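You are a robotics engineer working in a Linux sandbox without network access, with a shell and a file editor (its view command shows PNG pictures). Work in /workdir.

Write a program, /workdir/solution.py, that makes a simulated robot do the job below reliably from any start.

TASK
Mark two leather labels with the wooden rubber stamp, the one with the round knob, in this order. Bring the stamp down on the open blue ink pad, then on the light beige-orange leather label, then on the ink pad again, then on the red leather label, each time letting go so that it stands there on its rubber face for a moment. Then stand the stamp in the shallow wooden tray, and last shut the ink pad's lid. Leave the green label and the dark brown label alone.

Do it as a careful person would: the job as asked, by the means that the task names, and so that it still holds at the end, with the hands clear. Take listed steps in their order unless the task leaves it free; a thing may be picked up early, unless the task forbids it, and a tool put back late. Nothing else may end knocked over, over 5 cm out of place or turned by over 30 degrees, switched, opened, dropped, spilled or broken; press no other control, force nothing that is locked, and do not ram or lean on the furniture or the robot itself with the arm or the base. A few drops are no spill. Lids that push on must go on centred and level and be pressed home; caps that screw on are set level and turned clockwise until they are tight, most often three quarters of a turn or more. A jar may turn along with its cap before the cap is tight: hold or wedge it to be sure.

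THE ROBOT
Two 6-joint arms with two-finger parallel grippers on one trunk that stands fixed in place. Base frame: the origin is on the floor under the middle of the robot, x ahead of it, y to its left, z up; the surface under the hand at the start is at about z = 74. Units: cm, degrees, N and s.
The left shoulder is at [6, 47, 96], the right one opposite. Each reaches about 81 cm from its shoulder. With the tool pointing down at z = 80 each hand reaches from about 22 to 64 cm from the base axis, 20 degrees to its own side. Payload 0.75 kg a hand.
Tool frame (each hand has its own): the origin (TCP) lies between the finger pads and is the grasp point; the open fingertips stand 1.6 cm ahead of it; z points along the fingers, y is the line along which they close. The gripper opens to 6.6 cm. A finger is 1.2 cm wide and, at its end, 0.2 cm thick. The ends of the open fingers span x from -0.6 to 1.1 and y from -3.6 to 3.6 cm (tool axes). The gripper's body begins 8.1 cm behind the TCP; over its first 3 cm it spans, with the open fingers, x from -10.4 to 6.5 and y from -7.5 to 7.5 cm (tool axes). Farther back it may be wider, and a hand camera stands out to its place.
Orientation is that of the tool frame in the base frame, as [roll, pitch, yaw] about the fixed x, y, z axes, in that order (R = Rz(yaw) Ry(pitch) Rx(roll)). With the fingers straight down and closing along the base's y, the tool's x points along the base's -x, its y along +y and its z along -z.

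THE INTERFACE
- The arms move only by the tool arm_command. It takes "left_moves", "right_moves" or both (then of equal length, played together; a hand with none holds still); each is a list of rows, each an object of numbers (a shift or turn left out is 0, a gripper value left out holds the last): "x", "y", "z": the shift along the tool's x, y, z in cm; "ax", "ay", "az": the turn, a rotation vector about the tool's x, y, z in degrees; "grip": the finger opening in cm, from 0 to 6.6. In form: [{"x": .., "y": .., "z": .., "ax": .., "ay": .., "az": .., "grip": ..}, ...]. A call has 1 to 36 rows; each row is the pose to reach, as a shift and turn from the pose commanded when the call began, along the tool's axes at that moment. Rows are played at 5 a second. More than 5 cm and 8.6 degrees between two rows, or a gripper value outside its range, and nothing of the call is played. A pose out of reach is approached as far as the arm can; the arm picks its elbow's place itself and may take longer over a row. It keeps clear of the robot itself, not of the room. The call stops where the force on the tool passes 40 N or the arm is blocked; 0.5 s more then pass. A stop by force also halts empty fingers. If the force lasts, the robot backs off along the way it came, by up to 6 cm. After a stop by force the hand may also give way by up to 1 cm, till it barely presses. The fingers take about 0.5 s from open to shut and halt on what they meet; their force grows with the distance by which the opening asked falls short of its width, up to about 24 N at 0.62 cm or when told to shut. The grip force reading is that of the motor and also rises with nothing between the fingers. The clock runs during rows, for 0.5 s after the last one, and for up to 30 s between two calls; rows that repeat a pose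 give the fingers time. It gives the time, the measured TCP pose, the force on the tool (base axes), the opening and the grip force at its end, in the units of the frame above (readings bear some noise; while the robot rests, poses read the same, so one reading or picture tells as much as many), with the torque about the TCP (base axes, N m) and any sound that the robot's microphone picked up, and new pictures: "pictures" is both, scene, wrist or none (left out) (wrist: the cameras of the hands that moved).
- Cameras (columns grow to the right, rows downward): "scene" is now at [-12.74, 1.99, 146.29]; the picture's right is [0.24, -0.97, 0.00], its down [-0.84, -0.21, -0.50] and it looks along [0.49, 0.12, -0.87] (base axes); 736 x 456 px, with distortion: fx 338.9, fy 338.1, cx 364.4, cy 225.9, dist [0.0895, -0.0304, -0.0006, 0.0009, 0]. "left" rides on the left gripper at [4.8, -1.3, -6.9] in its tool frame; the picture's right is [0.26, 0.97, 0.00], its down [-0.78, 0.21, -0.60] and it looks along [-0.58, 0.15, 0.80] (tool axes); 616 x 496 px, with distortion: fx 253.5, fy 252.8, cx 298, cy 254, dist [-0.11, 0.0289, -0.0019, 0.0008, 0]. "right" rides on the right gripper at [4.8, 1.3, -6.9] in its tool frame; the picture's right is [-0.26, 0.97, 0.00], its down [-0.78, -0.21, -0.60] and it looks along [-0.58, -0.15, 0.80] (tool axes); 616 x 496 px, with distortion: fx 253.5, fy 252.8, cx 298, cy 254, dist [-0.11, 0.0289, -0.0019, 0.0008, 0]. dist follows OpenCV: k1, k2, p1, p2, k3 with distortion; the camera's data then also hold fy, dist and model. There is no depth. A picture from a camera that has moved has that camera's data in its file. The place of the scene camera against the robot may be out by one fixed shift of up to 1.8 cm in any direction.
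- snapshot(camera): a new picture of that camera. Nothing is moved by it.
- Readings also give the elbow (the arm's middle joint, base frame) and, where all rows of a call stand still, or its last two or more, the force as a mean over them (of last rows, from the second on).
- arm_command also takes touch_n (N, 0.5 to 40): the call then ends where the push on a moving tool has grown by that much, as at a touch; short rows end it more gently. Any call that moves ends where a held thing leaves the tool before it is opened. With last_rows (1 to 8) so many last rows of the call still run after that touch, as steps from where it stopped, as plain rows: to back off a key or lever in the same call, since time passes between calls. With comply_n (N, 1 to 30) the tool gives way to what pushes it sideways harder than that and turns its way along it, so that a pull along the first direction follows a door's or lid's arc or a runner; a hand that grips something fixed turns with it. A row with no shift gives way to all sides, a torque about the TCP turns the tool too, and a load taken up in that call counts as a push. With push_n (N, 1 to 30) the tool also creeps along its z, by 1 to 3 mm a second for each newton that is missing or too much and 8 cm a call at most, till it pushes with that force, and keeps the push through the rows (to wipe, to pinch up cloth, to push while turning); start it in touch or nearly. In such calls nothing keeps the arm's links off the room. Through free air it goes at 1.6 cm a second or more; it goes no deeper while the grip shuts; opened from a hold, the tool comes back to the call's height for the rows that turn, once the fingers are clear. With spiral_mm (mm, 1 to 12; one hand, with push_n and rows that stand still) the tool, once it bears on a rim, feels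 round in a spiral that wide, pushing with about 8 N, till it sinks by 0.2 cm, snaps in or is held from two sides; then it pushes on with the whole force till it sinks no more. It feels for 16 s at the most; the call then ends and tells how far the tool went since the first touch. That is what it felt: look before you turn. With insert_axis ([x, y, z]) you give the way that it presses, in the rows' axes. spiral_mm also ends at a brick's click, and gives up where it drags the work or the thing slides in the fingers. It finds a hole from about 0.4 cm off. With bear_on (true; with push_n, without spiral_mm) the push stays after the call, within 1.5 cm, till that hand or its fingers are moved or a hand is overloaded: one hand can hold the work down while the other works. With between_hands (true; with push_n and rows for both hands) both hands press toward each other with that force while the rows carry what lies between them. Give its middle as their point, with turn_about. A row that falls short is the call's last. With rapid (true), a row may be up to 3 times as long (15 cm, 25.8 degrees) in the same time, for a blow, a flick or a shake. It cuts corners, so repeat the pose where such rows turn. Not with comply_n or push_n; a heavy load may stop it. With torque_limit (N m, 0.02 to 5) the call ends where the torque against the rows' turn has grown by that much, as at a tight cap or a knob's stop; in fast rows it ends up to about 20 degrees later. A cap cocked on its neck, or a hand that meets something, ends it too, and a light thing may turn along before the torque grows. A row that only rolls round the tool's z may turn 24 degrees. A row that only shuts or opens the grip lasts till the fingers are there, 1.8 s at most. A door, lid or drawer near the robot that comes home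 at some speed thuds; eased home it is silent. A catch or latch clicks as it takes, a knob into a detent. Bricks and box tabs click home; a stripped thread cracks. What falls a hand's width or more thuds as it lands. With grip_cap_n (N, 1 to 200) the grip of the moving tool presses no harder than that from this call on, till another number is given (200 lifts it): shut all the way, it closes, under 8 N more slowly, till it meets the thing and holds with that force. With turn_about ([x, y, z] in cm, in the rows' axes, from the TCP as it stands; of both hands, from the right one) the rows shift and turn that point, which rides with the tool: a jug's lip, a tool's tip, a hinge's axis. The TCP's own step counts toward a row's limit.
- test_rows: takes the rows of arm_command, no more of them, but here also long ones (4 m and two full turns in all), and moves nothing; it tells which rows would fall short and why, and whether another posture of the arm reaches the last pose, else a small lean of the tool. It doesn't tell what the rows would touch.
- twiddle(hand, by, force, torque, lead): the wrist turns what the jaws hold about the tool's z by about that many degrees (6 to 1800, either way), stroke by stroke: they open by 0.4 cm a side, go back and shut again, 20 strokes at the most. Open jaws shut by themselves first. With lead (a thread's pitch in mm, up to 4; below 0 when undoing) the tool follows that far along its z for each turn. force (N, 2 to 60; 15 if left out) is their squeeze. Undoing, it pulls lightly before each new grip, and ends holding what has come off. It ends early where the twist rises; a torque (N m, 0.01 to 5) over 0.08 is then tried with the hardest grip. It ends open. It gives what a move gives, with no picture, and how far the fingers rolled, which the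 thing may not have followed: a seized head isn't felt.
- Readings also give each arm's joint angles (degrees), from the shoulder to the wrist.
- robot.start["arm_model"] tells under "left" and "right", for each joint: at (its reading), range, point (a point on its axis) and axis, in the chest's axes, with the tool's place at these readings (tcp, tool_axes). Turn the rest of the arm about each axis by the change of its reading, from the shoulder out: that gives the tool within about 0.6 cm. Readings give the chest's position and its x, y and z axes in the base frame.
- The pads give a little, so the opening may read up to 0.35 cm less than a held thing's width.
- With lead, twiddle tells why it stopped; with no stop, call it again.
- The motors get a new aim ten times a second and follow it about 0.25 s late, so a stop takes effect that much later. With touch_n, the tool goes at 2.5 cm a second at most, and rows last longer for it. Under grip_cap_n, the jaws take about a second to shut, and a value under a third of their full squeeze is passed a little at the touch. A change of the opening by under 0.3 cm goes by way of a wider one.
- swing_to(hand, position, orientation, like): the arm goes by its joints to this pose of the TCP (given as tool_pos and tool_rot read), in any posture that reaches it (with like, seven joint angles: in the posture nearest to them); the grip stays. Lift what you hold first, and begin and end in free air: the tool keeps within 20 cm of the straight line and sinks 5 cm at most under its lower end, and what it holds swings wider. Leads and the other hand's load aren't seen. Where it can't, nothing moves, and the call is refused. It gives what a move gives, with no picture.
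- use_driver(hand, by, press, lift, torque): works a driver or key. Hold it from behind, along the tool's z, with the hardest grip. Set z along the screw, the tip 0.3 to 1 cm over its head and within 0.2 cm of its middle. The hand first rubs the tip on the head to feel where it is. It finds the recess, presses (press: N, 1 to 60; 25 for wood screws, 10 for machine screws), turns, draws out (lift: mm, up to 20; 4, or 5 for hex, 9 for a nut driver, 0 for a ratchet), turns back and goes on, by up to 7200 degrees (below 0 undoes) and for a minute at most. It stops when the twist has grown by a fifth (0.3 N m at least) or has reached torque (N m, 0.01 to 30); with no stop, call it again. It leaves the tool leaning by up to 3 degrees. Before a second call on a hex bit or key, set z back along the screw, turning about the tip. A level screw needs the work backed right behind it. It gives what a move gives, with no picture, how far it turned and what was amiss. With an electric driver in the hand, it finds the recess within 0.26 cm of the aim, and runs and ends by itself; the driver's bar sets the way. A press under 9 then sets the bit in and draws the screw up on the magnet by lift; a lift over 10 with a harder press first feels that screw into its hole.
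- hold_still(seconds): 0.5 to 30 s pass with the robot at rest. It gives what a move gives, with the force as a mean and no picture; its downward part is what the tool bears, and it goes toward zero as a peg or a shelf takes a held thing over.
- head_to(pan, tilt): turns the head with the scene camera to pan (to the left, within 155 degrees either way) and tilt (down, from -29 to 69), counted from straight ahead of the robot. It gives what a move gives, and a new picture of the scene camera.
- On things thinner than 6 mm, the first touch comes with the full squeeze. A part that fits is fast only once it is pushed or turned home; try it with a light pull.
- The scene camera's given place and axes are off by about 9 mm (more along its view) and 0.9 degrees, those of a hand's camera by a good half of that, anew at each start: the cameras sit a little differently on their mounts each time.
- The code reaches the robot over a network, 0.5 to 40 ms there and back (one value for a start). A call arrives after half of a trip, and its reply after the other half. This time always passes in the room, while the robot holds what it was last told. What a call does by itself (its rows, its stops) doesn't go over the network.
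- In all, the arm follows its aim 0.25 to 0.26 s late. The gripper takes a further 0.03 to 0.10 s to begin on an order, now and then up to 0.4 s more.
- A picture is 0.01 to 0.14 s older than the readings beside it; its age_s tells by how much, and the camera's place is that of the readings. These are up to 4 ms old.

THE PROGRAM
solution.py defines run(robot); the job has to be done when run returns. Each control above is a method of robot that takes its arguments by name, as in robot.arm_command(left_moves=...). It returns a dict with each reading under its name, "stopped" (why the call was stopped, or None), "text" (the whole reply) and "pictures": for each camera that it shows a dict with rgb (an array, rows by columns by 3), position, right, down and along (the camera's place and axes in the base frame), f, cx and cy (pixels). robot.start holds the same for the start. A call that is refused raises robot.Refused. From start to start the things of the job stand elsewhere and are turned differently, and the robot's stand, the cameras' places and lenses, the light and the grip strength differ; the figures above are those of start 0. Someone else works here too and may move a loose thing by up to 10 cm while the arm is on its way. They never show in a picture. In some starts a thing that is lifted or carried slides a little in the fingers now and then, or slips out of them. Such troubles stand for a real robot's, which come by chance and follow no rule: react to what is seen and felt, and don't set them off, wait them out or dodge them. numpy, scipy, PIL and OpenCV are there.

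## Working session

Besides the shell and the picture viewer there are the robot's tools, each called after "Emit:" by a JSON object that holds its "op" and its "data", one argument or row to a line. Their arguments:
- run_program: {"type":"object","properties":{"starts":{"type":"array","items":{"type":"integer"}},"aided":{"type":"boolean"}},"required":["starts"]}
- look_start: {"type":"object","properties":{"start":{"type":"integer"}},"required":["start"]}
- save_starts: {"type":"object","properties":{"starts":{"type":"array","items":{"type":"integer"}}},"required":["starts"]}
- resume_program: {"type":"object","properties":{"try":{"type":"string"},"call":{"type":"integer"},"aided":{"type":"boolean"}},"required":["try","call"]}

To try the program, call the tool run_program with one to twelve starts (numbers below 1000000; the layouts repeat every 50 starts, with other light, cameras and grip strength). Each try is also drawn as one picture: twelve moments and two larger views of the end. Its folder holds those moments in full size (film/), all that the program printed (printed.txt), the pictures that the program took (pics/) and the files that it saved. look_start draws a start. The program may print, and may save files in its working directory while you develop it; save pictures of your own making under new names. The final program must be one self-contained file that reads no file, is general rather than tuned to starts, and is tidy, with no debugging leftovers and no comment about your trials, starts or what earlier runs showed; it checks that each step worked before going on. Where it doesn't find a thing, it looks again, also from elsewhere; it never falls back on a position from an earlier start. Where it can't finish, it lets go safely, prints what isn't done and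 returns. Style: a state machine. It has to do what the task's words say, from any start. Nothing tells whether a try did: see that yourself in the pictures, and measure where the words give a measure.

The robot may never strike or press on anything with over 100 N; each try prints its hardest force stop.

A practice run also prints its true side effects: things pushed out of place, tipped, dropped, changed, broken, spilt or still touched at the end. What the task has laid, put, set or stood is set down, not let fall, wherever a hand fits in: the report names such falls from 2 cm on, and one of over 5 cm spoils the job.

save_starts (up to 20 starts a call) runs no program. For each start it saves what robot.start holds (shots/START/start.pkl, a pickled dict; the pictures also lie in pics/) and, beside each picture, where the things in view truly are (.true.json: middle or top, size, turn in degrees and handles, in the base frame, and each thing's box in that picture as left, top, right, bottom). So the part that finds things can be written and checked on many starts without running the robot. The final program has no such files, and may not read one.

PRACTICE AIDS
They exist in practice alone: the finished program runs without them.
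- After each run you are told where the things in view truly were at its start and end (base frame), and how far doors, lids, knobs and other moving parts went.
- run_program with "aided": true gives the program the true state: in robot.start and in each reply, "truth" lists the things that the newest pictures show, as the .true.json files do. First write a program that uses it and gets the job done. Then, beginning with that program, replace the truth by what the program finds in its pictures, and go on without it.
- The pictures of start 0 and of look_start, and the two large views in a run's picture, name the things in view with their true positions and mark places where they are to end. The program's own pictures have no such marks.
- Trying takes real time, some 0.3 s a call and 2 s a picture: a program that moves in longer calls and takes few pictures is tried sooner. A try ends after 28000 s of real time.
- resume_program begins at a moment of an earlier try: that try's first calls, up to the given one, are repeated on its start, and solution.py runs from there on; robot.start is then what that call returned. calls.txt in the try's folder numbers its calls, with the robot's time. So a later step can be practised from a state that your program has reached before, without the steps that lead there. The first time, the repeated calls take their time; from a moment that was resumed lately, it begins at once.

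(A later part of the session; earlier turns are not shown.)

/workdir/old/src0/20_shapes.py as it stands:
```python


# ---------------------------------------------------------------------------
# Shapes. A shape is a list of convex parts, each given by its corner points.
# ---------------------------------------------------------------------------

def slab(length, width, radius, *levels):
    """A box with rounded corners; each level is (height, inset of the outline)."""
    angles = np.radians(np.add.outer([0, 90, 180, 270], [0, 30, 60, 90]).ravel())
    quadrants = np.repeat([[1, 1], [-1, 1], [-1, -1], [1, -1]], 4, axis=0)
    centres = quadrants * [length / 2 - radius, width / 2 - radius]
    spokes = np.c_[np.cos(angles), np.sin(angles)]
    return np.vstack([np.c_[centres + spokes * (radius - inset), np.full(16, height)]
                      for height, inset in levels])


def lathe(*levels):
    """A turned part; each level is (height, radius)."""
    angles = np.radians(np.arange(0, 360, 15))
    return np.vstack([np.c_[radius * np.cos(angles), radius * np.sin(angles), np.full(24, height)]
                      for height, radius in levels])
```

```bash
cd /workdir && ls && cat build.sh && cat src/70_plan.py
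```

```text
__pycache__
build.sh
camerr.py
colstat.py
colstat2.py
crop.py
dev
e.py
hist
lk.py
lp.py
mont.py
old
pics
plan.py
rr.sh
runs
shots
sm.py
snap.sh
solution.py
src
start0
tools_summary.py
tr.sh
truth.py
view
#!/bin/bash
# build.sh [final | fault "kind,kind" SEED]
cd /workdir; cat src/*.py > solution.py; [ "$1" = final ] || cat dev/wrap.py >> solution.py
if [ "$1" = fault ]; then echo "KINDS='$2'.split(','); SEED=${3:-0}" >> solution.py; cat dev/fault.py >> solution.py; fi
python -m py_compile solution.py && wc -l solution.py
# ---------------------------------------------------------------------------
# Planning
# ---------------------------------------------------------------------------

# seat: where the stamp's foot belongs; play: how far from there it may go; room: the area that the
# foot must keep to; skew: the angle from which it looks askew; near: how close counts as on it.
Station = namedtuple("Station", "seat play room skew near")
ON_LABEL = Station([0, 0, 0.33], (0, 0), (9.0, 9.0), 7, 1.1)
STATIONS = {
    "pad": Station([0, -0.1, 1.3], (1.0, 0), (4.6, 3.6), 20, 2.0),
    "tray": Station([0, 0, 0.45], (2.6, 1.8), (6.0, 3.5), 70, 3.8),
    "beige label": ON_LABEL,
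    "red label": ON_LABEL,
}
# grasp: the tool's pose in the stamp's axes; seat: the pose that the stamp is to be given.
Plan = namedtuple("Plan", "cost grasp seat", defaults=(None, None))
Stroke = namedtuple("Stroke", "cost tools")
AJAR = 5.0
HOVER = 3.0
TILTS = (0, 10, 20, 30, 38, 45, 52, 58)
BLOCK_GRASPS = np.array([make_pose(rot_z(end) @ [-2.0, 0, 0.5], tool_rotation(end, tilt)) @ make_pose([-0.9, 0, -1.5])
                         for end in (0, 180) for tilt in (38, 43, 48)])
HAND_OVER_COST = 3.0
PUT_ASIDE_COST = 50.0
DIRECTIONS = tool_rotation(*grid(range(0, 360, 6), range(0, 181, 6)).T)[:, :, 2].T.astype(np.float32)


def extents(things, sense=1):
    """How far each convex part of (shape, pose) pairs extends in every direction."""
    return np.array([(sense * apply(pose, part).astype(np.float32) @ DIRECTIONS).max(axis=0)
                     for shape, pose in things for part in shape.parts])


def gap(things, obstacles):
    """The least distance between things and obstacles, which are given by their extents."""
    return -float((extents(things, -1)[:, None] + obstacles).min(axis=2).max())


def crowding(clearance):
    return np.inf if clearance < 0.5 else 3 * ramp(clearance, 2.0, 0.5) ** 2


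def backed_off(tool):
    return shifted(tool, 1.5 * UP - 5.0 * tool[..., :3, 2])


def jostling(grasp, other):
    """The cost of two hands' nearness while both hold the stamp."""
    if grasp[:3, 2] @ other[:3, 2] > 0.2:
        return np.inf
    return crowding(gap([(hand_shape(AJAR), grasp)], extents([(hand_shape(AJAR), other)])) - 0.3)


def cheapest(costs, surcharge):
    """The index with the least cost plus surcharge, which is slow to work out, and that sum."""
    best, least = None, np.inf
    for flat in np.argsort(costs, axis=None):
        index = np.unravel_index(flat, costs.shape)
        if costs[index] >= least - 0.1:
            break
        total = costs[index] + surcharge(*index)
        if total < least:
            best, least = index, total
    return best, least


class Planner:
    """Chooses one arm's postures and routes among the things as they now stand."""

    def __init__(self, world, arm):
        self.world, self.arm = world, arm
        self.other = next(other for other in world.arms.values() if other is not arm)
        self.fixtures = extents([(ROBOT_BASE, np.eye(4))] + [
            (world.shape(name), world.pose(name)) for name in ("pad", "tray", "row counter") if name in world.known])
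        self._crowdings = {}

    def _crowding(self, tool, stamp):
        """The cost of a hand's nearness to things as it takes or leaves the stamp."""
        key = (tool.round(2) + 0.0).tobytes()
        if key not in self._crowdings:
            hand = hand_shape(AJAR)
            floor = min(apply(tool, part)[:, 2].min() for part in hand.parts[2:]) - TABLE_Z - 1.0
            self._crowdings[key] = crowding(min(floor, gap([(hand, tool), (hand, backed_off(tool))], self.fixtures)))
        if np.isinf(self._crowdings[key]):
            return np.inf
        return self._crowdings[key] + min(crowding(gap([(STAMP, shifted(stamp, HOVER * UP))], self.fixtures)), 10)

    def _middle(self, name):
        """Where the stamp's foot belongs. It overhangs a label, so there it shifts away from close neighbours."""
        if STATIONS[name] is not ON_LABEL:
            return STATIONS[name].seat
        shifts = grid(around(0.6, 0.15), around(0.6, 0.15), [0])
        feet = self.world.pose(name) @ make_pose(shifts)
        best, _ = cheapest(np.where(norm(shifts, axis=1) < 0.65, norm(shifts, axis=1), np.inf),
                           lambda index: 3 * ramp(gap([(STAMP_FOOT, feet[index])], self.fixtures), 0.5, -0.5))
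        return shifts[best] + ON_LABEL.seat

    def seats(self, name):
        """Poses for the stamp in a station's axes, and what speaks against each."""
        station = STATIONS[name]
        options = grid(around(station.play[0], 1.3), around(station.play[1], 1.0), range(0, 360, 5))
        spans = np.abs(rot_z(options[:, 2])[:, :2, :2]) @ [3.1, 1.6]
        options = options[np.all(np.abs(options[:, :2]) + spans <= station.room, axis=1)]
        askew = np.abs(wrap(options[:, 2], 180)) / station.skew
        costs = np.minimum(askew, askew ** 2) + (norm(options[:, :2], axis=1) / 1.4) ** 2
        return make_pose(options * [1, 1, 0] + self._middle(name), rot_z(options[:, 2])), costs

    def grasps(self):
        """Poses for the tool in the stamp's axes, and what speaks against each."""
        if not self.world.stamp_fallen:
            headings, tilts = grid(range(0, 360, 5), TILTS).T
            return make_pose(KNOB, tool_rotation(headings, tilts)), ((tilts - 8) / 35) ** 2
        headings, tilts = grid(range(0, 360, 10), around(56, 8)).T
        rotations = self.world.pose("stamp")[:3, :3].T @ tool_rotation(headings, tilts)
        grasps = make_pose(KNOB, rotations) @ make_pose([0, 0, -0.4])
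        skews = np.abs(lean(rotations[:, :, 1]) - 90)
        possible = (skews < 40) & (lean(-rotations[:, :, 2]) < 130)  # clear of the neck, and of the block
        return grasps[possible], ((tilts / 60) ** 2 + (skews / 25) ** 2)[possible]

    def pickups(self):
        """The grasps that are possible where the stamp now is, and their costs."""
        stamp = self.world.pose("stamp")
        grasps, costs = self.grasps()
        costs = costs + strain(self.arm.solve(stamp @ grasps))
        costs += [self._crowding(stamp @ grasp, stamp) if np.isfinite(cost) else 0
                  for grasp, cost in zip(grasps, costs)]
        return grasps[np.isfinite(costs)], costs[np.isfinite(costs)]

    def delivery(self, name, grasps, grasp_costs=0.0, slack=0.0):
        """The best of some grasps and the best seat for setting the stamp on a station."""
        seats, seat_costs = self.seats(name)
        stamps = self.world.pose(name) @ seats
        tools = stamps[:, None] @ grasps
        costs = seat_costs[:, None] + grasp_costs + strain(self.arm.solve(tools), slack)
        best, cost = cheapest(costs, lambda seat, grasp: self._crowding(tools[seat, grasp], stamps[seat]))
        return Plan(cost, grasps[best[1]], seats[best[0]]) if best else Plan(np.inf)

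    def takeovers(self, name):
        """What it costs the other hand to set the stamp on a station, for each grasp on the block."""
        planner = Planner(self.world, self.other)
        return np.array([planner.delivery(name, grasp[None]).cost for grasp in BLOCK_GRASPS])

    def transfer(self, name):
        """The best way of taking the stamp to a station; a plan without a seat needs a new hold on the way."""
        grasps, costs = self.pickups()
        if not len(grasps):
            return Plan(np.inf)
        direct = self.delivery(name, grasps, costs)
        if direct.cost < 2 * HAND_OVER_COST:
            return direct
        best, cost = cheapest(costs[:, None] + self.takeovers(name) + HAND_OVER_COST,
                              lambda own, other: jostling(grasps[own], BLOCK_GRASPS[other]))
        costs = costs + lean(-grasps[:, :3, 2]) / 10 + PUT_ASIDE_COST
        plans = direct, Plan(cost, best and grasps[best[0]]), Plan(costs.min(), grasps[costs.argmin()])
        return min(plans, key=lambda plan: plan.cost)

    def meeting(self, name):
        """Where to hold out the stamp, and the other hand's grasp for taking it on to a station."""
        hold = inv(self.world.stamp)
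        grasp_costs = self.takeovers(name) + [jostling(hold, grasp) for grasp in BLOCK_GRASPS]
        x, y, height, slant, turn = grid(range(28, 53, 4), range(-20, 21, 4), [HOVER, 6, 10, 14], [0, 15, 30],
                                         range(0, 360, 10)).T
        stamps = make_pose(np.c_[x, y, TABLE_Z + height], rot_y(-slant) @ rot_z(turn))
        costs = strain(self.arm.solve(stamps @ hold)) + 0.4 * height + slant / 15
        for _, pose in self.world.things("stamp"):
            costs += 2 * ramp(np.hypot(x - pose[0, 3], y - pose[1, 3]), 12, 4)
        stamps, costs = stamps[np.isfinite(costs)], costs[np.isfinite(costs)]
        tools = stamps[:, None] @ BLOCK_GRASPS

        def surcharge(place, grasp):
            return sum(self._crowding(tool, stamps[place]) for tool in (stamps[place] @ hold, tools[place, grasp]))

        best, cost = cheapest(costs[:, None] + grasp_costs + strain(self.other.solve(tools)), surcharge)
        return Plan(cost, BLOCK_GRASPS[best[1]], stamps[best[0]]) if best else Plan(np.inf)

    def bare_patch(self):
        """A pose for the held stamp on bare table: upright if the hold allows it, else lying crosswise."""
        rolls = make_pose(rotation=rot_z(np.array([0, 180])))
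        stances = np.vstack([turned(stance, 360) for stance in (np.eye(4), *np.vstack(STAMP_LYING[:, None] @ rolls))])
        places = grid(range(24, 53, 3), range(-39, 40, 3), [TABLE_Z])
        patch = grid(around(4, 1), around(4, 1), [0])
        bare = np.array([self.world.views["scene"].colour_at("white", place + patch).mean() for place in places])
        stamps = shifted(stances, places[:, None])
        tools = stamps @ inv(self.world.stamp)
        place_costs = 30 * (1 - bare) + 0.05 * (norm(places - origin(self.arm.pose), axis=1) + np.abs(places[:, 1]))
        stance_costs = lean(stances[:, :3, 2]) / 6 + 8 * np.abs(stances[:, 0, 2])
        best, _ = cheapest(place_costs[:, None] + stance_costs + strain(self.arm.solve(tools), slack=7),
                           lambda place, stance: self._crowding(tools[place, stance], stamps[place, stance]))
        if best is None:
            raise Setback("there is no room to put the stamp down")
        return stamps[best]

    def load(self, tool):
        """The hand and what it holds, with the tool at a pose."""
        held = [(STAMP, tool @ self.world.stamp)] if self.world.holder is self.arm else []
        return [(self.arm.shape, tool), *held]

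    def lookout(self, name, tool):
        """A tool pose near the given one from which neither hand nor stamp hides a thing."""
        view = copy(self.world.views[self.arm.side])
        shifts = grid(around(9, 3), around(9, 3), [HOVER + 1, HOVER + 4, HOVER + 8])
        tools = shifted(tool, shifts)
        costs = (0.15 * norm(shifts, axis=1) + 0.08 * distance(tools, self.arm.pose)
                 + 0.3 * strain(self.arm.solve(tools), slack=7))
        shape, pose = self.world.shape(name), self.world.pose(name)
        dispensable = 0 if STATIONS[name] is ON_LABEL else 0.35

        def surcharge(index):
            view.pose = tools[index] @ view.mount
            load = self.load(tools[index])
            points = apply(pose, view.outline(shape, pose, 60)[0])
            hidden = 1 - view.in_sight(points, load + self.world.things(name, "stamp")).mean()
            return 8 * ramp(hidden, dispensable, 1) + crowding(gap(load, self.fixtures) - 0.7)

        best, _ = cheapest(costs, surcharge)
        return tools[best] if best else shifted(tool, HOVER * UP)

    def _way_up(self, tool):
        """The direction in which a hand rises: straight up, or aslant where something overhangs it."""
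        ways = grid(around(0.4, 0.4), around(0.4, 0.4), [1])

        def surcharge(index):
            loads = [thing for rise in (2, 4, 6, 8) for thing in self.load(shifted(tool, rise * ways[index]))]
            return max(2.0 - gap(loads, self.fixtures), 0)

        best, _ = cheapest(norm(ways[:, :2], axis=1), surcharge)
        return ways[best]

    def route(self, goal):
        """Postures that lead to the goal's, on the lowest way that is clear, else on the least tight."""
        arm, world = self.arm, self.world
        others = [(self.other.shape, self.other.pose)]
        if world.holder is not arm and "stamp" in world.known:
            others.append((STAMP, world.pose("stamp")))
        obstacles = np.vstack([self.fixtures, extents([(CLUTTER, np.eye(4)), *others])])
        ends = np.array([arm.joints, goal])
        tools = arm.forward(ends)
        ways = [self._way_up(tool) for tool in tools]
        end_gaps = np.array([gap(self.load(tool), obstacles) for tool in tools])
        tight = []
        for level in origin(tools)[:, 2].max() + np.array([-np.inf, 0, 2.5, 5, 7.5, 10, 13, 17]):
            raised = [arm.solve_near(shifted(tool, (level - origin(tool)[2]) * way), joints)
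                      for tool, way, joints in zip(tools, ways, ends) if level > origin(tool)[2] + 0.5]
            stops = [ends[0], *raised, goal]
            path = [joints for leg in zip(stops, stops[1:]) for joints in arm.between(*leg, 2.2)]
            passed = arm.forward(np.array(path))
            gaps = np.array([gap(self.load(tool), obstacles) for tool in passed])
            spare = np.min(gaps - [min(2.0, *(end_gaps - 0.4 + 0.1 * distance(tools, tool))) for tool in passed])
            if spare >= 0:
                return path
            if gaps.min() > min(0.4, *(end_gaps - 1.0)):
                tight.append((spare, path))
        if not tight:
            raise Setback(f"the {arm.side} arm has no clear way")
        return max(tight, key=lambda pair: pair[0])[1]

    def lid_stroke(self):
        """Tool poses, in the pad's axes, that push the lid over along its arc with shut fingers."""
        world = self.world
        angles = np.arange(world.lid_angle + 22, 25 if world.lid_angle > 50 else -6, -5.5)
        spokes = rot_x(-angles) @ -LEFTWARD
        spokes[:, 2] = np.sin(np.radians(np.minimum(angles, LID_OPEN + 5)))  # the way up to the lid is level
        slopes = rot_x(-np.minimum(angles, 90))
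        arc = HINGE + LID_LENGTH * spokes + slopes @ [0, 2.1, 1.0]
        places, headings, tilts = grid([0, -3.5, 3.5], range(0, 360, 10), TILTS).T
        tips = make_pose(arc + places[:, None, None] * AHEAD, tool_rotation(headings, tilts)[:, None])
        strokes = world.pose("pad") @ tips @ make_pose([-0.3, 0, -1.5])
        costs = strain(self.arm.solve(strokes), slack=6).max(axis=1) + (tilts / 25) ** 2 + np.abs(places)
        hand, rest = hand_shape(0.0), extents([(ROBOT_BASE, np.eye(4)), *world.things("pad")])

        def surcharge(index):
            stroke = strokes[index]
            return (crowding(gap([(hand, stroke[0]), (hand, shifted(stroke[0], HOVER * UP))], self.fixtures))
                    + crowding(gap([(hand, tool) for tool in stroke[::4]], rest)))

        best, cost = cheapest(costs, surcharge)
        return Stroke(cost, best and inv(world.pose("pad")) @ strokes[best])
```

```bash
cd /workdir && cat src/80_job.py
```

```text
# ---------------------------------------------------------------------------
# The job
# ---------------------------------------------------------------------------

STEPS = ("pad", "beige label", "pad", "red label", "tray")


class State(Enum):
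    PREPARE = auto()
    SURVEY = auto()
    APPROACH = auto()
    GRASP = auto()
    HAND_OVER = auto()
    CARRY = auto()
    SET_DOWN = auto()
    LET_STAND = auto()
    PUT_ASIDE = auto()
    SHUT_LID = auto()
    CHECK_LID = auto()
    CHECK_TRAY = auto()
    RECOVER = auto()
    GIVE_UP = auto()
    DONE = auto()


def has_moved(before, after):
    return distance(before, after) > 1.5 or angle_between(before, after) > 12


def place_words(name):
    return f"{'in' if name == 'tray' else 'on'} the {name}"


class Job:
    """The state machine. Each state has a method of its name, which returns the next state."""

    MOST_SETBACKS = 14
    MOST_REPEATS = 4
    MOST_STATES = 160

    def __init__(self, robot):
        self.link = Link(robot)
        self.arms = {side: Arm(self.link, side) for side in SIDES}
        self.world = World(self.link, self.arms)
        self.arm = self.arms["right"]
        self.step = 0
        self.plan = None
        self.setbacks = []

    def run(self):
        state = State.PREPARE
        for count in itertools.count():
            try:
                state = getattr(self, state.name.lower())()
            except Setback as setback:
                print(f"{state.name}: {setback}")
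                repeats = self.setbacks.count((self.step, str(setback)))
                self.setbacks.append((self.step, str(setback)))
                state = State.RECOVER if repeats < self.MOST_REPEATS else State.GIVE_UP
            if state is State.DONE:
                return
            if len(self.setbacks) > self.MOST_SETBACKS or count > self.MOST_STATES:
                state = State.GIVE_UP

    @property
    def station(self):
        return STEPS[self.step]

    @property
    def planner(self):
        return Planner(self.world, self.arm)

    # States

    def prepare(self):
        """Look over the table with all cameras, and take the hands aside."""
        self.link.call("head_to", pan=3, tilt=50)
        for arm in self.arms.values():
            if arm.opening < OPEN - 0.1:
                arm.grip(OPEN)
        for camera in CAMERAS:
            self.world.look(camera, set(SHAPES) - self.world.known)
        self._park(*self.arms.values())
        self.world.look("scene", SHAPES)
        return State.SURVEY

    def survey(self):
        """Find what is needed and not known, and take up the job where it stands."""
        if not self._find(*{"pad", "stamp", *STEPS[self.step:]} - self.world.known):
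            return State.GIVE_UP
        if self.step == len(STEPS):
            return State.SHUT_LID if self.world.lid_angle else State.CHECK_LID
        return State.CARRY if self.world.holder else State.APPROACH

    def approach(self):
        """Bring a hand before the knob, and see that the stamp is still there."""
        world = self.world
        if STATIONS[self.station] is ON_LABEL and not self._stamp_on("pad"):
            self.step -= 1  # a stamp that has stood elsewhere needs fresh ink
        planned = world.pose("stamp")
        if not self._face_stamp(self.station):
            world.known.remove("stamp")
            raise Setback(f"no hand can take the stamp to the {self.station}")
        if not self._sees("stamp") or has_moved(planned, world.pose("stamp")):
            return State.SURVEY
        return State.GRASP

    def grasp(self):
        """Shut the fingers on the knob, and lift."""
        self._take_hold(self.plan.grasp)
        self.arm.glide(shifted(self.arm.pose, (HOVER + 0.5) * UP))
        self._check_hold()
        return State.HAND_OVER if self.plan.seat is None else State.CARRY

    def hand_over(self):
        """Hold the stamp out, and let the other hand take it by the block."""
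        giver, taker = self.arm, self.planner.other
        meeting = self.planner.meeting(self.station)
        if meeting.seat is None:
            return State.PUT_ASIDE
        taker.grip(AJAR)
        self._travel(giver, meeting.seat @ inv(self.world.stamp))
        self._check_hold()
        self.arm = taker
        self._travel(taker, backed_off(self.world.pose("stamp") @ meeting.grasp))
        if "stamp" not in self.world.look(taker.side, {"stamp"}):
            raise Setback("the other hand does not see the stamp")
        self._take_hold(meeting.grasp)
        giver.relax()
        self._let_go(giver)
        self._park(giver)
        self._check_hold()
        return State.CARRY

    def carry(self):
        """Take the stamp close to its station, and look at both."""
        if not self._choose_seat():
            return State.HAND_OVER
        planned = self._seated_tool()
        self._travel(self.arm, self.planner.lookout(self.station, planned))
        if self.station not in self._check_hold(self.station) and not self._find(self.station):
            return State.SURVEY
        return State.CARRY if has_moved(planned, self._seated_tool()) else State.SET_DOWN

    def set_down(self):
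        """Hold the stamp level over its seat, and lower it till it bears."""
        if not self._choose_seat():
            return State.HAND_OVER
        arm, planned = self.arm, self._seated_tool()
        self._travel(arm, shifted(planned, HOVER * UP))
        arm.settle(shifted(planned, 1.2 * UP))
        for _ in range(3):
            seen = self._check_hold(self.station)
            planned, earlier = self._seated_tool(), planned
            if has_moved(planned, earlier):
                arm.glide(shifted(arm.pose, HOVER * UP))
                return State.CARRY
            arm.settle(shifted(planned, 0.8 * UP))
            if "stamp" in seen and distance(planned, earlier) < 0.4:
                break
        arm.lower(planned)
        self._check_hold()
        miss = origin(self.world.pose("stamp")) - origin(self._seat())
        if miss[2] > 0.45 + 0.1 * min(len(self.setbacks), 4):  # the leeway grows, in case the height is misjudged
            raise Setback("the stamp stopped above its seat")
        if norm(miss[:2]) > 0.6 * STATIONS[self.station].near or not self._stamp_on(self.station):
            raise Setback("the stamp came down off its seat")
        return State.LET_STAND

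    def let_stand(self):
        """Let go, draw back, and see that the stamp stands where it should."""
        self._let_go(self.arm)
        self.link.call("hold_still", seconds=1.0)
        seen = self.world.look(self.arm.side, {"stamp", self.station})
        if self.station not in seen:  # it is under the stamp, unless it shows elsewhere
            self.world.look("scene", {self.station})
        if not self._find(*{"stamp"} - seen) or not self._stamp_on(self.station):
            raise Setback(f"the stamp does not stand {place_words(self.station)}")
        print(f"The stamp stood {place_words(self.station)}.")
        self.step += 1
        return State.SURVEY

    def put_aside(self):
        """Put the stamp down on a bare patch of the table."""
        self._park(self.planner.other)
        tool = self.planner.bare_patch() @ inv(self.world.stamp)
        self._travel(self.arm, shifted(tool, HOVER * UP))
        self.arm.lower(tool)
        self._let_go(self.arm)
        self._sees("stamp")
        return State.SURVEY

    def shut_lid(self):
        """Push the lid over from behind."""
        world = self.world
        self.arm, stroke = self._best_arm(Planner.lid_stroke)
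        if stroke.tools is None:
            self._find("pad")
            raise Setback("no hand can get behind the lid")
        arm, planned = self.arm, world.pose("pad")
        self._clear_the_way()
        self._travel(arm, shifted(planned @ stroke.tools[len(stroke.tools) // 2], 7 * UP))
        if not self._find("pad") or has_moved(planned, world.pose("pad")):
            return State.SURVEY
        arm.grip(0.0)
        self._travel(arm, shifted(world.pose("pad") @ stroke.tools[0], 6 * UP))
        world.look(arm.side, {"pad"})
        if has_moved(planned, world.pose("pad")):
            return State.SURVEY
        first, *rest = world.pose("pad") @ stroke.tools
        arm.settle(first)
        arm.trace(rest)
        world.lid_angle = 0
        arm.glide(shifted(backed_off(arm.pose), 4 * UP), stride=2.0)
        arm.grip(AJAR)
        return State.CHECK_LID

    def check_lid(self):
        """See that the lid is shut."""
        if not any(self.world.measure_lid(camera) for camera in self._viewpoints()):
            return State.GIVE_UP
        if self.world.lid_angle:
            raise Setback("the lid is not shut")
        print("The ink pad's lid is shut.")
        return State.CHECK_TRAY

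    def check_tray(self):
        """See that the stamp still stands in the tray, and take the hands clear."""
        if "stamp" not in self.world.look("scene", {"stamp"}):
            self._face_stamp("tray")
            self._find("stamp")
        if not self._stamp_on("tray"):
            self.step = STEPS.index("tray")
            raise Setback("the stamp no longer stands in the tray")
        self._park(*self.arms.values())
        print("The job is done.")
        return State.DONE

    def recover(self):
        """Get the working hand free, and find out what became of the stamp."""
        world = self.world
        self.link.call("hold_still", seconds=1.0)
        dropped = world.holder and world.holder.opening < 1.0
        if dropped:
            self._let_go(world.holder)
        low = origin(self.arm.pose)[2] < TABLE_Z + 12
        if world.holder is self.arm:
            self.arm.glide(shifted(self.arm.pose, 1.5 * low * UP))
        elif world.holder or low:
            self._let_go(self.arm)
        if world.holder:
            self.arm = world.holder
            self._park(self.planner.other)
            self._check_hold()
        elif dropped:
            self._sees("stamp")
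        else:
            world.look(self.arm.side, {"stamp"})
        return State.SURVEY

    def give_up(self):
        """Let go safely, and tell what is left to do."""
        self.arm = self.world.holder or self.arm
        for put_down in (self.put_aside, self._put_down_here):
            with suppress(Setback):
                if self.world.holder:
                    put_down()
        for arm in self.arms.values():
            with suppress(Setback):
                self._park(arm)
        left = [f"standing the stamp {place_words(name)}" for name in STEPS[self.step:]]
        print("Not done:", ", ".join([*left, "seeing the ink pad's lid shut"]))
        return State.DONE

    # Moving

    def _travel(self, arm, tool):
        planner, goal = Planner(self.world, arm), arm.solve(tool)
        for _ in range(2):
            with suppress(FellShort):  # as it may where the wrist passes through straight
                arm.follow(planner.route(goal))
                return
        arm.follow(planner.route(goal))

    def _park(self, *arms):
        for arm in arms:
            rest = make_pose([33, 46 * arm.outward, 98], tool_rotation(-50 * arm.outward, 0))
            if distance(arm.pose, rest) > 4:
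                self._travel(arm, rest)

    def _clear_the_way(self):
        self._park(self.planner.other)
        if abs(self.arm.opening - AJAR) > 0.3:
            self.arm.grip(AJAR)

    def _face_stamp(self, station):
        """Choose hand and grasp for taking the stamp to a station, go before it, and tell whether any will do."""
        self.arm, self.plan = self._best_arm(lambda planner: planner.transfer(station))
        if self.plan.grasp is None:
            return False
        self._clear_the_way()
        self._travel(self.arm, backed_off(self.world.pose("stamp") @ self.plan.grasp))
        return True

    def _take_hold(self, grasp):
        """Centre the working hand on a grasp by sight, and shut its fingers."""
        world, arm = self.world, self.arm
        for _ in range(3):
            planned = world.pose("stamp")
            arm.settle(planned @ grasp)
            if "stamp" not in world.look(arm.side, {"stamp"}) or has_moved(planned, world.pose("stamp")):
                raise Setback("the stamp is not between the fingers")
            if distance(arm.pose, world.pose("stamp") @ grasp) < 0.3:
                break
        arm.relax()
        arm.grip(0.0)
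        if not 2.2 < arm.opening < 3.5:
            raise Setback("the fingers missed the stamp")
        world.hand_stamp_to(arm)

    def _let_go(self, arm):
        if self.world.holder is arm:
            self.world.hand_stamp_to(None)
        arm.grip(AJAR)
        arm.glide(backed_off(arm.pose))

    def _put_down_here(self):
        lowest = min(apply(self.world.pose("stamp"), part)[:, 2].min() for part in STAMP.parts)
        with suppress(Setback):
            self.arm.lower(shifted(self.arm.pose, (TABLE_Z + 2.0 - lowest) * UP), most=2.6)
        self._let_go(self.arm)

    # Choosing

    def _best_arm(self, make_plan):
        plans = {arm: make_plan(Planner(self.world, arm)) for arm in self.arms.values()}
        arm = min(plans, key=lambda arm: plans[arm].cost + 0.5 * (arm is not self.arm))
        return arm, plans[arm]

    def _choose_seat(self):
        self.plan = self.planner.delivery(self.station, inv(self.world.stamp)[None], slack=7)
        return self.plan.seat is not None

    def _seat(self):
        return self.world.pose(self.station) @ self.plan.seat

    def _seated_tool(self):
        return self._seat() @ inv(self.world.stamp)

    # Looking

    def _viewpoints(self):
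        """Bring one camera after another into place, and name it."""
        yield self.arm.side
        yield "scene"
        with suppress(Setback):
            self.arm.glide(shifted(backed_off(self.arm.pose), 7 * UP), stride=2.0)
            yield self.arm.side
        self._park(*self.arms.values())
        yield "scene"
        for place, heading in (([30, 26, 98], -30), ([46, 22, 98], -20), ([34, 14, 98], -80), ([44, 6, 98], -40)):
            for arm in self.arms.values():
                if arm is not self.world.holder:
                    self._travel(arm, make_pose(np.multiply(place, [1, arm.outward, 1]),
                                                tool_rotation(heading * arm.outward, 0)))
                    yield arm.side
                    self._park(arm)

    def _find(self, *names):
        """Look for things till all have been seen, and tell whether they have."""
        missing, viewpoints = set(names), self._viewpoints()
        while missing and (camera := next(viewpoints, None)):
            missing -= self.world.look(camera, missing)
        self._park(self.planner.other)
        self.world.known -= missing
        for name in missing:
            print(f"The {name} was not found.")
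        return not missing

    def _sees(self, name):
        """Look for a thing with the working hand; if it isn't seen, its place is forgotten."""
        if name not in self.world.look(self.arm.side, {name}):
            self.world.known.discard(name)
        return name in self.world.known

    def _check_hold(self, *wanted):
        """See how the stamp sits in the fingers, and name the things seen."""
        if self.arm.opening < 1.0:
            raise Setback("the stamp has left the fingers")
        return self.world.look(self.arm.side, {"stamp", *wanted})

    def _stamp_on(self, name):
        if not {"stamp", name} <= self.world.known:
            return False
        stamp, station = inv(self.world.pose(name)) @ self.world.pose("stamp"), STATIONS[name]
        return norm((origin(stamp) - station.seat)[:2]) < station.near and lean(stamp[:3, 2]) < 8


def run(robot):
    Job(robot).run()
```

```bash
cd /workdir && cat src/00_head.py src/10_geometry.py src/20_shapes.py
```

```text
"""Stamp two leather labels, stand the stamp in its tray and shut the ink pad.

The job is a state machine (class Job, at the end). It finds things by fitting
their outlines to the camera pictures, keeps their places in a filter that also
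learns how far the cameras and hands lie from their readings, and looks again
before and after every step.

Lengths are in cm, angles in degrees, and poses are 4 x 4 matrices.
"""

import itertools
from collections import namedtuple
from contextlib import suppress
from copy import copy
from enum import Enum, auto
from functools import lru_cache

import cv2
import numpy as np
from numpy.linalg import inv, norm
from scipy.optimize import least_squares
from scipy.spatial import ConvexHull
from scipy.spatial.transform import Rotation

TABLE_Z = 74.0
OPEN = 6.6
SIDES = ("left", "right")


class Setback(Exception):
    """A step did not work out."""


class FellShort(Setback):
    """An arm did not get to a pose that it was given."""


# ---------------------------------------------------------------------------
# Geometry
# ---------------------------------------------------------------------------

AHEAD, LEFTWARD, UP = np.eye(3)


def from_rotvec(vector):
    vector = np.array(vector, float)
    rotation = Rotation.from_rotvec(vector.reshape(-1, 3), degrees=True)
    return rotation.as_matrix().reshape(*vector.shape, 3)


def to_rotvec(matrix):
    return Rotation.from_matrix(matrix[..., :3, :3]).as_rotvec(degrees=True)


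def rot_x(angle):
    return from_rotvec(np.multiply.outer(angle, AHEAD))


def rot_y(angle):
    return from_rotvec(np.multiply.outer(angle, LEFTWARD))


def rot_z(angle):
    return from_rotvec(np.multiply.outer(angle, UP))


def make_pose(position=(0, 0, 0), rotation=np.eye(3)):
    pose = np.zeros(np.broadcast_shapes(np.shape(position)[:-1], rotation.shape[:-2]) + (4, 4))
    pose[..., :3, :3], pose[..., :3, 3], pose[..., 3, 3] = rotation, position, 1
    return pose


def origin(pose):
    return pose[..., :3, 3]


def apply(pose, points):
    return np.asarray(points) @ pose[:3, :3].T + origin(pose)


def shifted(pose, shift):
    return make_pose(shift) @ pose


def nudged(pose, change):
    """The pose after a shift and a turn about its origin: six numbers, in base axes."""
    return make_pose(origin(pose) + change[..., :3], from_rotvec(change[..., 3:]) @ pose[..., :3, :3])


def difference(pose, other):
    """The change that nudges the other pose into this one."""
    return np.concatenate([origin(pose) - origin(other), to_rotvec(pose @ inv(other))], axis=-1)


def distance(pose, other):
    return norm(origin(pose) - origin(other), axis=-1)


def angle_between(pose, other):
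    return norm(difference(pose, other)[..., 3:], axis=-1)


def wrap(angle, period=360.0):
    return (angle + period / 2) % period - period / 2


def bearing(vector):
    return np.degrees(np.arctan2(vector[..., 1], vector[..., 0]))


def lean(vector):
    """The angle between a vector and the vertical."""
    return np.degrees(np.arctan2(np.hypot(vector[..., 0], vector[..., 1]), vector[..., 2]))


def ramp(value, low, high):
    return np.clip((value - low) / (high - low), 0, 1)


def grid(*axes):
    """Every combination of the values given for each axis, one to a row."""
    return np.stack(np.meshgrid(*axes, indexing="ij"), axis=-1).reshape(-1, len(axes)).astype(float)


def around(reach, step):
    """Evenly spaced values from -reach to reach, zero among them."""
    return np.linspace(-reach, reach, 2 * int(np.ceil(reach / step)) + 1)


def tool_rotation(heading, tilt):
    """Fingers down, tipped by tilt toward heading, with the camera behind them."""
    return rot_z(heading) @ rot_y(180 - tilt)


# ---------------------------------------------------------------------------
# Shapes. A thing's origin is the middle of its foot, and its x is its long way.
# ---------------------------------------------------------------------------

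class Shape:
    """A colour and a form made of convex parts, each given by its corner points.

    The function `telling` picks the points whose outline can be trusted to show that colour.
    The outline of a hollow thing is that of its `envelope`.
    """

    def __init__(self, colour, *parts, telling=lambda points: np.ones(len(points), bool), envelope=None):
        hulls = [ConvexHull(part) for part in parts]
        self.colour, self.telling = colour, telling
        self.parts = [hull.points[hull.vertices] for hull in hulls]
        self.planes = [np.unique(hull.equations.round(4), axis=0) for hull in hulls]
        self.outlined = self.parts if envelope is None else [envelope]
        corners = np.vstack(self.outlined)
        self.middle = (corners.min(axis=0) + corners.max(axis=0)) / 2
        self.grain = max(0.4, 0.11 * norm(corners - self.middle, axis=1).max())
        self.flat = self.middle[2] < 1.5

    def hides(self, pose, eye, points, margin=0.1):
        """Which points the shape hides from an eye."""
        eye, points = apply(inv(pose), eye), apply(inv(pose), points)
        hidden = np.zeros(len(points), bool)
        for planes in self.planes:
            rate = (points - eye) @ planes[:, :3].T + 1e-9
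            crossing = (margin - planes[:, :3] @ eye - planes[:, 3]) / rate
            enters = np.where(rate < 0, crossing, 0.0).max(axis=1)
            leaves = np.where(rate > 0, crossing, 0.995).min(axis=1)
            hidden |= (0 < enters) & (enters < leaves)
        return hidden


def slab(length, width, radius, *levels):
    """A box with rounded corners; each level is (height, inset of the outline)."""
    angles = np.radians(np.add.outer([0, 90, 180, 270], [0, 30, 60, 90]).ravel())
    quadrants = np.repeat([[1, 1], [-1, 1], [-1, -1], [1, -1]], 4, axis=0)
    centres = quadrants * [length / 2 - radius, width / 2 - radius]
    spokes = np.c_[np.cos(angles), np.sin(angles)]
    return np.vstack([np.c_[centres + spokes * (radius - inset), np.full(16, height)]
                      for height, inset in levels])


def lathe(*levels):
    """A turned part; each level is (height, radius)."""
    angles = np.radians(np.arange(0, 360, 15))
    return np.vstack([np.c_[radius * np.cos(angles), radius * np.sin(angles), np.full(24, height)]
                      for height, radius in levels])


def stamp_shape(fallen):
    """Block, neck and knob. One long side of the block wears a white sticker; a fallen stamp shows its rubber."""
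    def telling(points):
        height = points[:, 2]
        by_sticker = (0.5 < height) & (height < 1.8) if fallen else height < 1.2
        return (np.abs(points[:, 0]) > 2.5) | ~by_sticker

    return Shape("wood or rubber" if fallen else "wood",
                 slab(6.2, 3.02, 0.3, (0.0 if fallen else 0.52, 0.16), (0.61, 0), (1.49, 0), (1.78, 0.29)),
                 lathe((1.78, 0.88), (3.54, 0.69)),
                 lathe((3.54, 0.69), (4.8, 1.17), (5.7, 1.55), (6.3, 1.58), (6.9, 1.46), (7.4, 0.93), (7.82, 0.05)),
                 telling=telling)


def tray_shape():
    """A floor and four rims."""
    side, end = grid([-7.4, 7.4], [4.25, 5.0], [0, 1.4]), grid([6.75, 7.5], [-4.9, 4.9], [0, 1.4])
    return Shape("wood", grid([-7, 7], [-4.5, 4.5], [-0.1, 0]), side, end, side * [1, -1, 1], end * [-1, 1, 1],
                 envelope=slab(15.05, 10.05, 0.85, (0, 0.2), (1.25, 0), (1.4, 0.16)))


@lru_cache
def pad_shape(lid_angle):
    """The ink pad's case, its lid and the lid's tab."""
    hinge = make_pose(HINGE, rot_x(-lid_angle))
    return Shape("blue", slab(11.0, 7.2, 0.6, (0, 0), (0.95, 0)),
                 apply(hinge, slab(10.92, 7.0, 0.47, (0, 0), (0.49, 0)) - [0, 3.85, 0]),
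                 apply(hinge, grid([-1.37, 1.37], [-7.0, -LID_LENGTH], [0.32, 0.5])))


def finger_pair(opening, *sections):
    """Two fingers; each section is (z, span in x, span in y from the gripping face)."""
    finger = np.vstack([grid(x, y, [z]) for z, x, y in sections]) + [0, opening / 2, 0]
    return finger, finger * [1, -1, 1]


@lru_cache
def hand_shape(opening):
    """Fingers, their rail, the camera, its bracket and the wrist, in tool axes."""
    fingers = finger_pair(opening, (1.5, [-0.2, 0.9], [-0.1, 0.2]), (-4.0, [-2.2, 2.0], [0, 2.4]),
                          (-8.0, [-2.8, 2.8], [0, 2.9]))
    return Shape("black", *fingers, grid([-2.8, 2.8], [-7.6, 7.6], [-8.1, -14.0]),
                 np.vstack([grid([2.8, 4.5], [-3.5, 3.5], [-6.0]), grid([2.8, 6.6], [-3.5, 3.5], [-8.5, -12])]),
                 grid([-11.5, 0], [-3.0, 3.0], [-10.0, -18.5]), grid([-3.2, 3.2], [-3.2, 3.2], [-14.0, -24.0]))


HINGE = np.array([0.0, 3.7, 1.2])
LID_LENGTH = 8.34
LID_OPEN = 115
KNOB = np.array([0.0, 0.0, 6.1])
LABEL = slab(4.8, 2.6, 0.5, (0, 0), (0.27, 0))
STAMP, FALLEN_STAMP = stamp_shape(fallen=False), stamp_shape(fallen=True)
STAMP_LYING = np.array([make_pose([0, 3.9, 1.57], rot_x(90)), make_pose([-3.8, 0, 3.4], rot_y(107))])
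STAMP_FOOT = Shape("wood", grid([-3.1, 3.1], [-1.6, 1.6], [0, 1.8]))
SHAPES = {
    "pad": pad_shape(LID_OPEN),
    "tray": tray_shape(),
    "stamp": STAMP,
    "red label": Shape("red", LABEL),
    "green label": Shape("green", LABEL),
    "brown label": Shape("brown", LABEL),
    "beige label": Shape("wood", LABEL),
    "row counter": Shape("pink", slab(8.4, 6.4, 1.4, (0.1, 0.1), (0.3, 0), (1.5, 0), (1.9, 0.3))),
}
FINGERTIPS = Shape("black", *finger_pair(OPEN, (1.47, [-0.12, 0.84], [-0.1, 0.06]),
                                         (-1.6, [-1.18, 1.47], [0.18, 1.33])),
                   telling=lambda points: points[:, 2] > -1.5)
ROBOT_BASE = Shape("black", grid([-20, 17.5], [-70, 70], [TABLE_Z, 83.6]))
CLUTTER = Shape("white", grid([0, 100], [-100, 100], [0, TABLE_Z + 1.0]))
```

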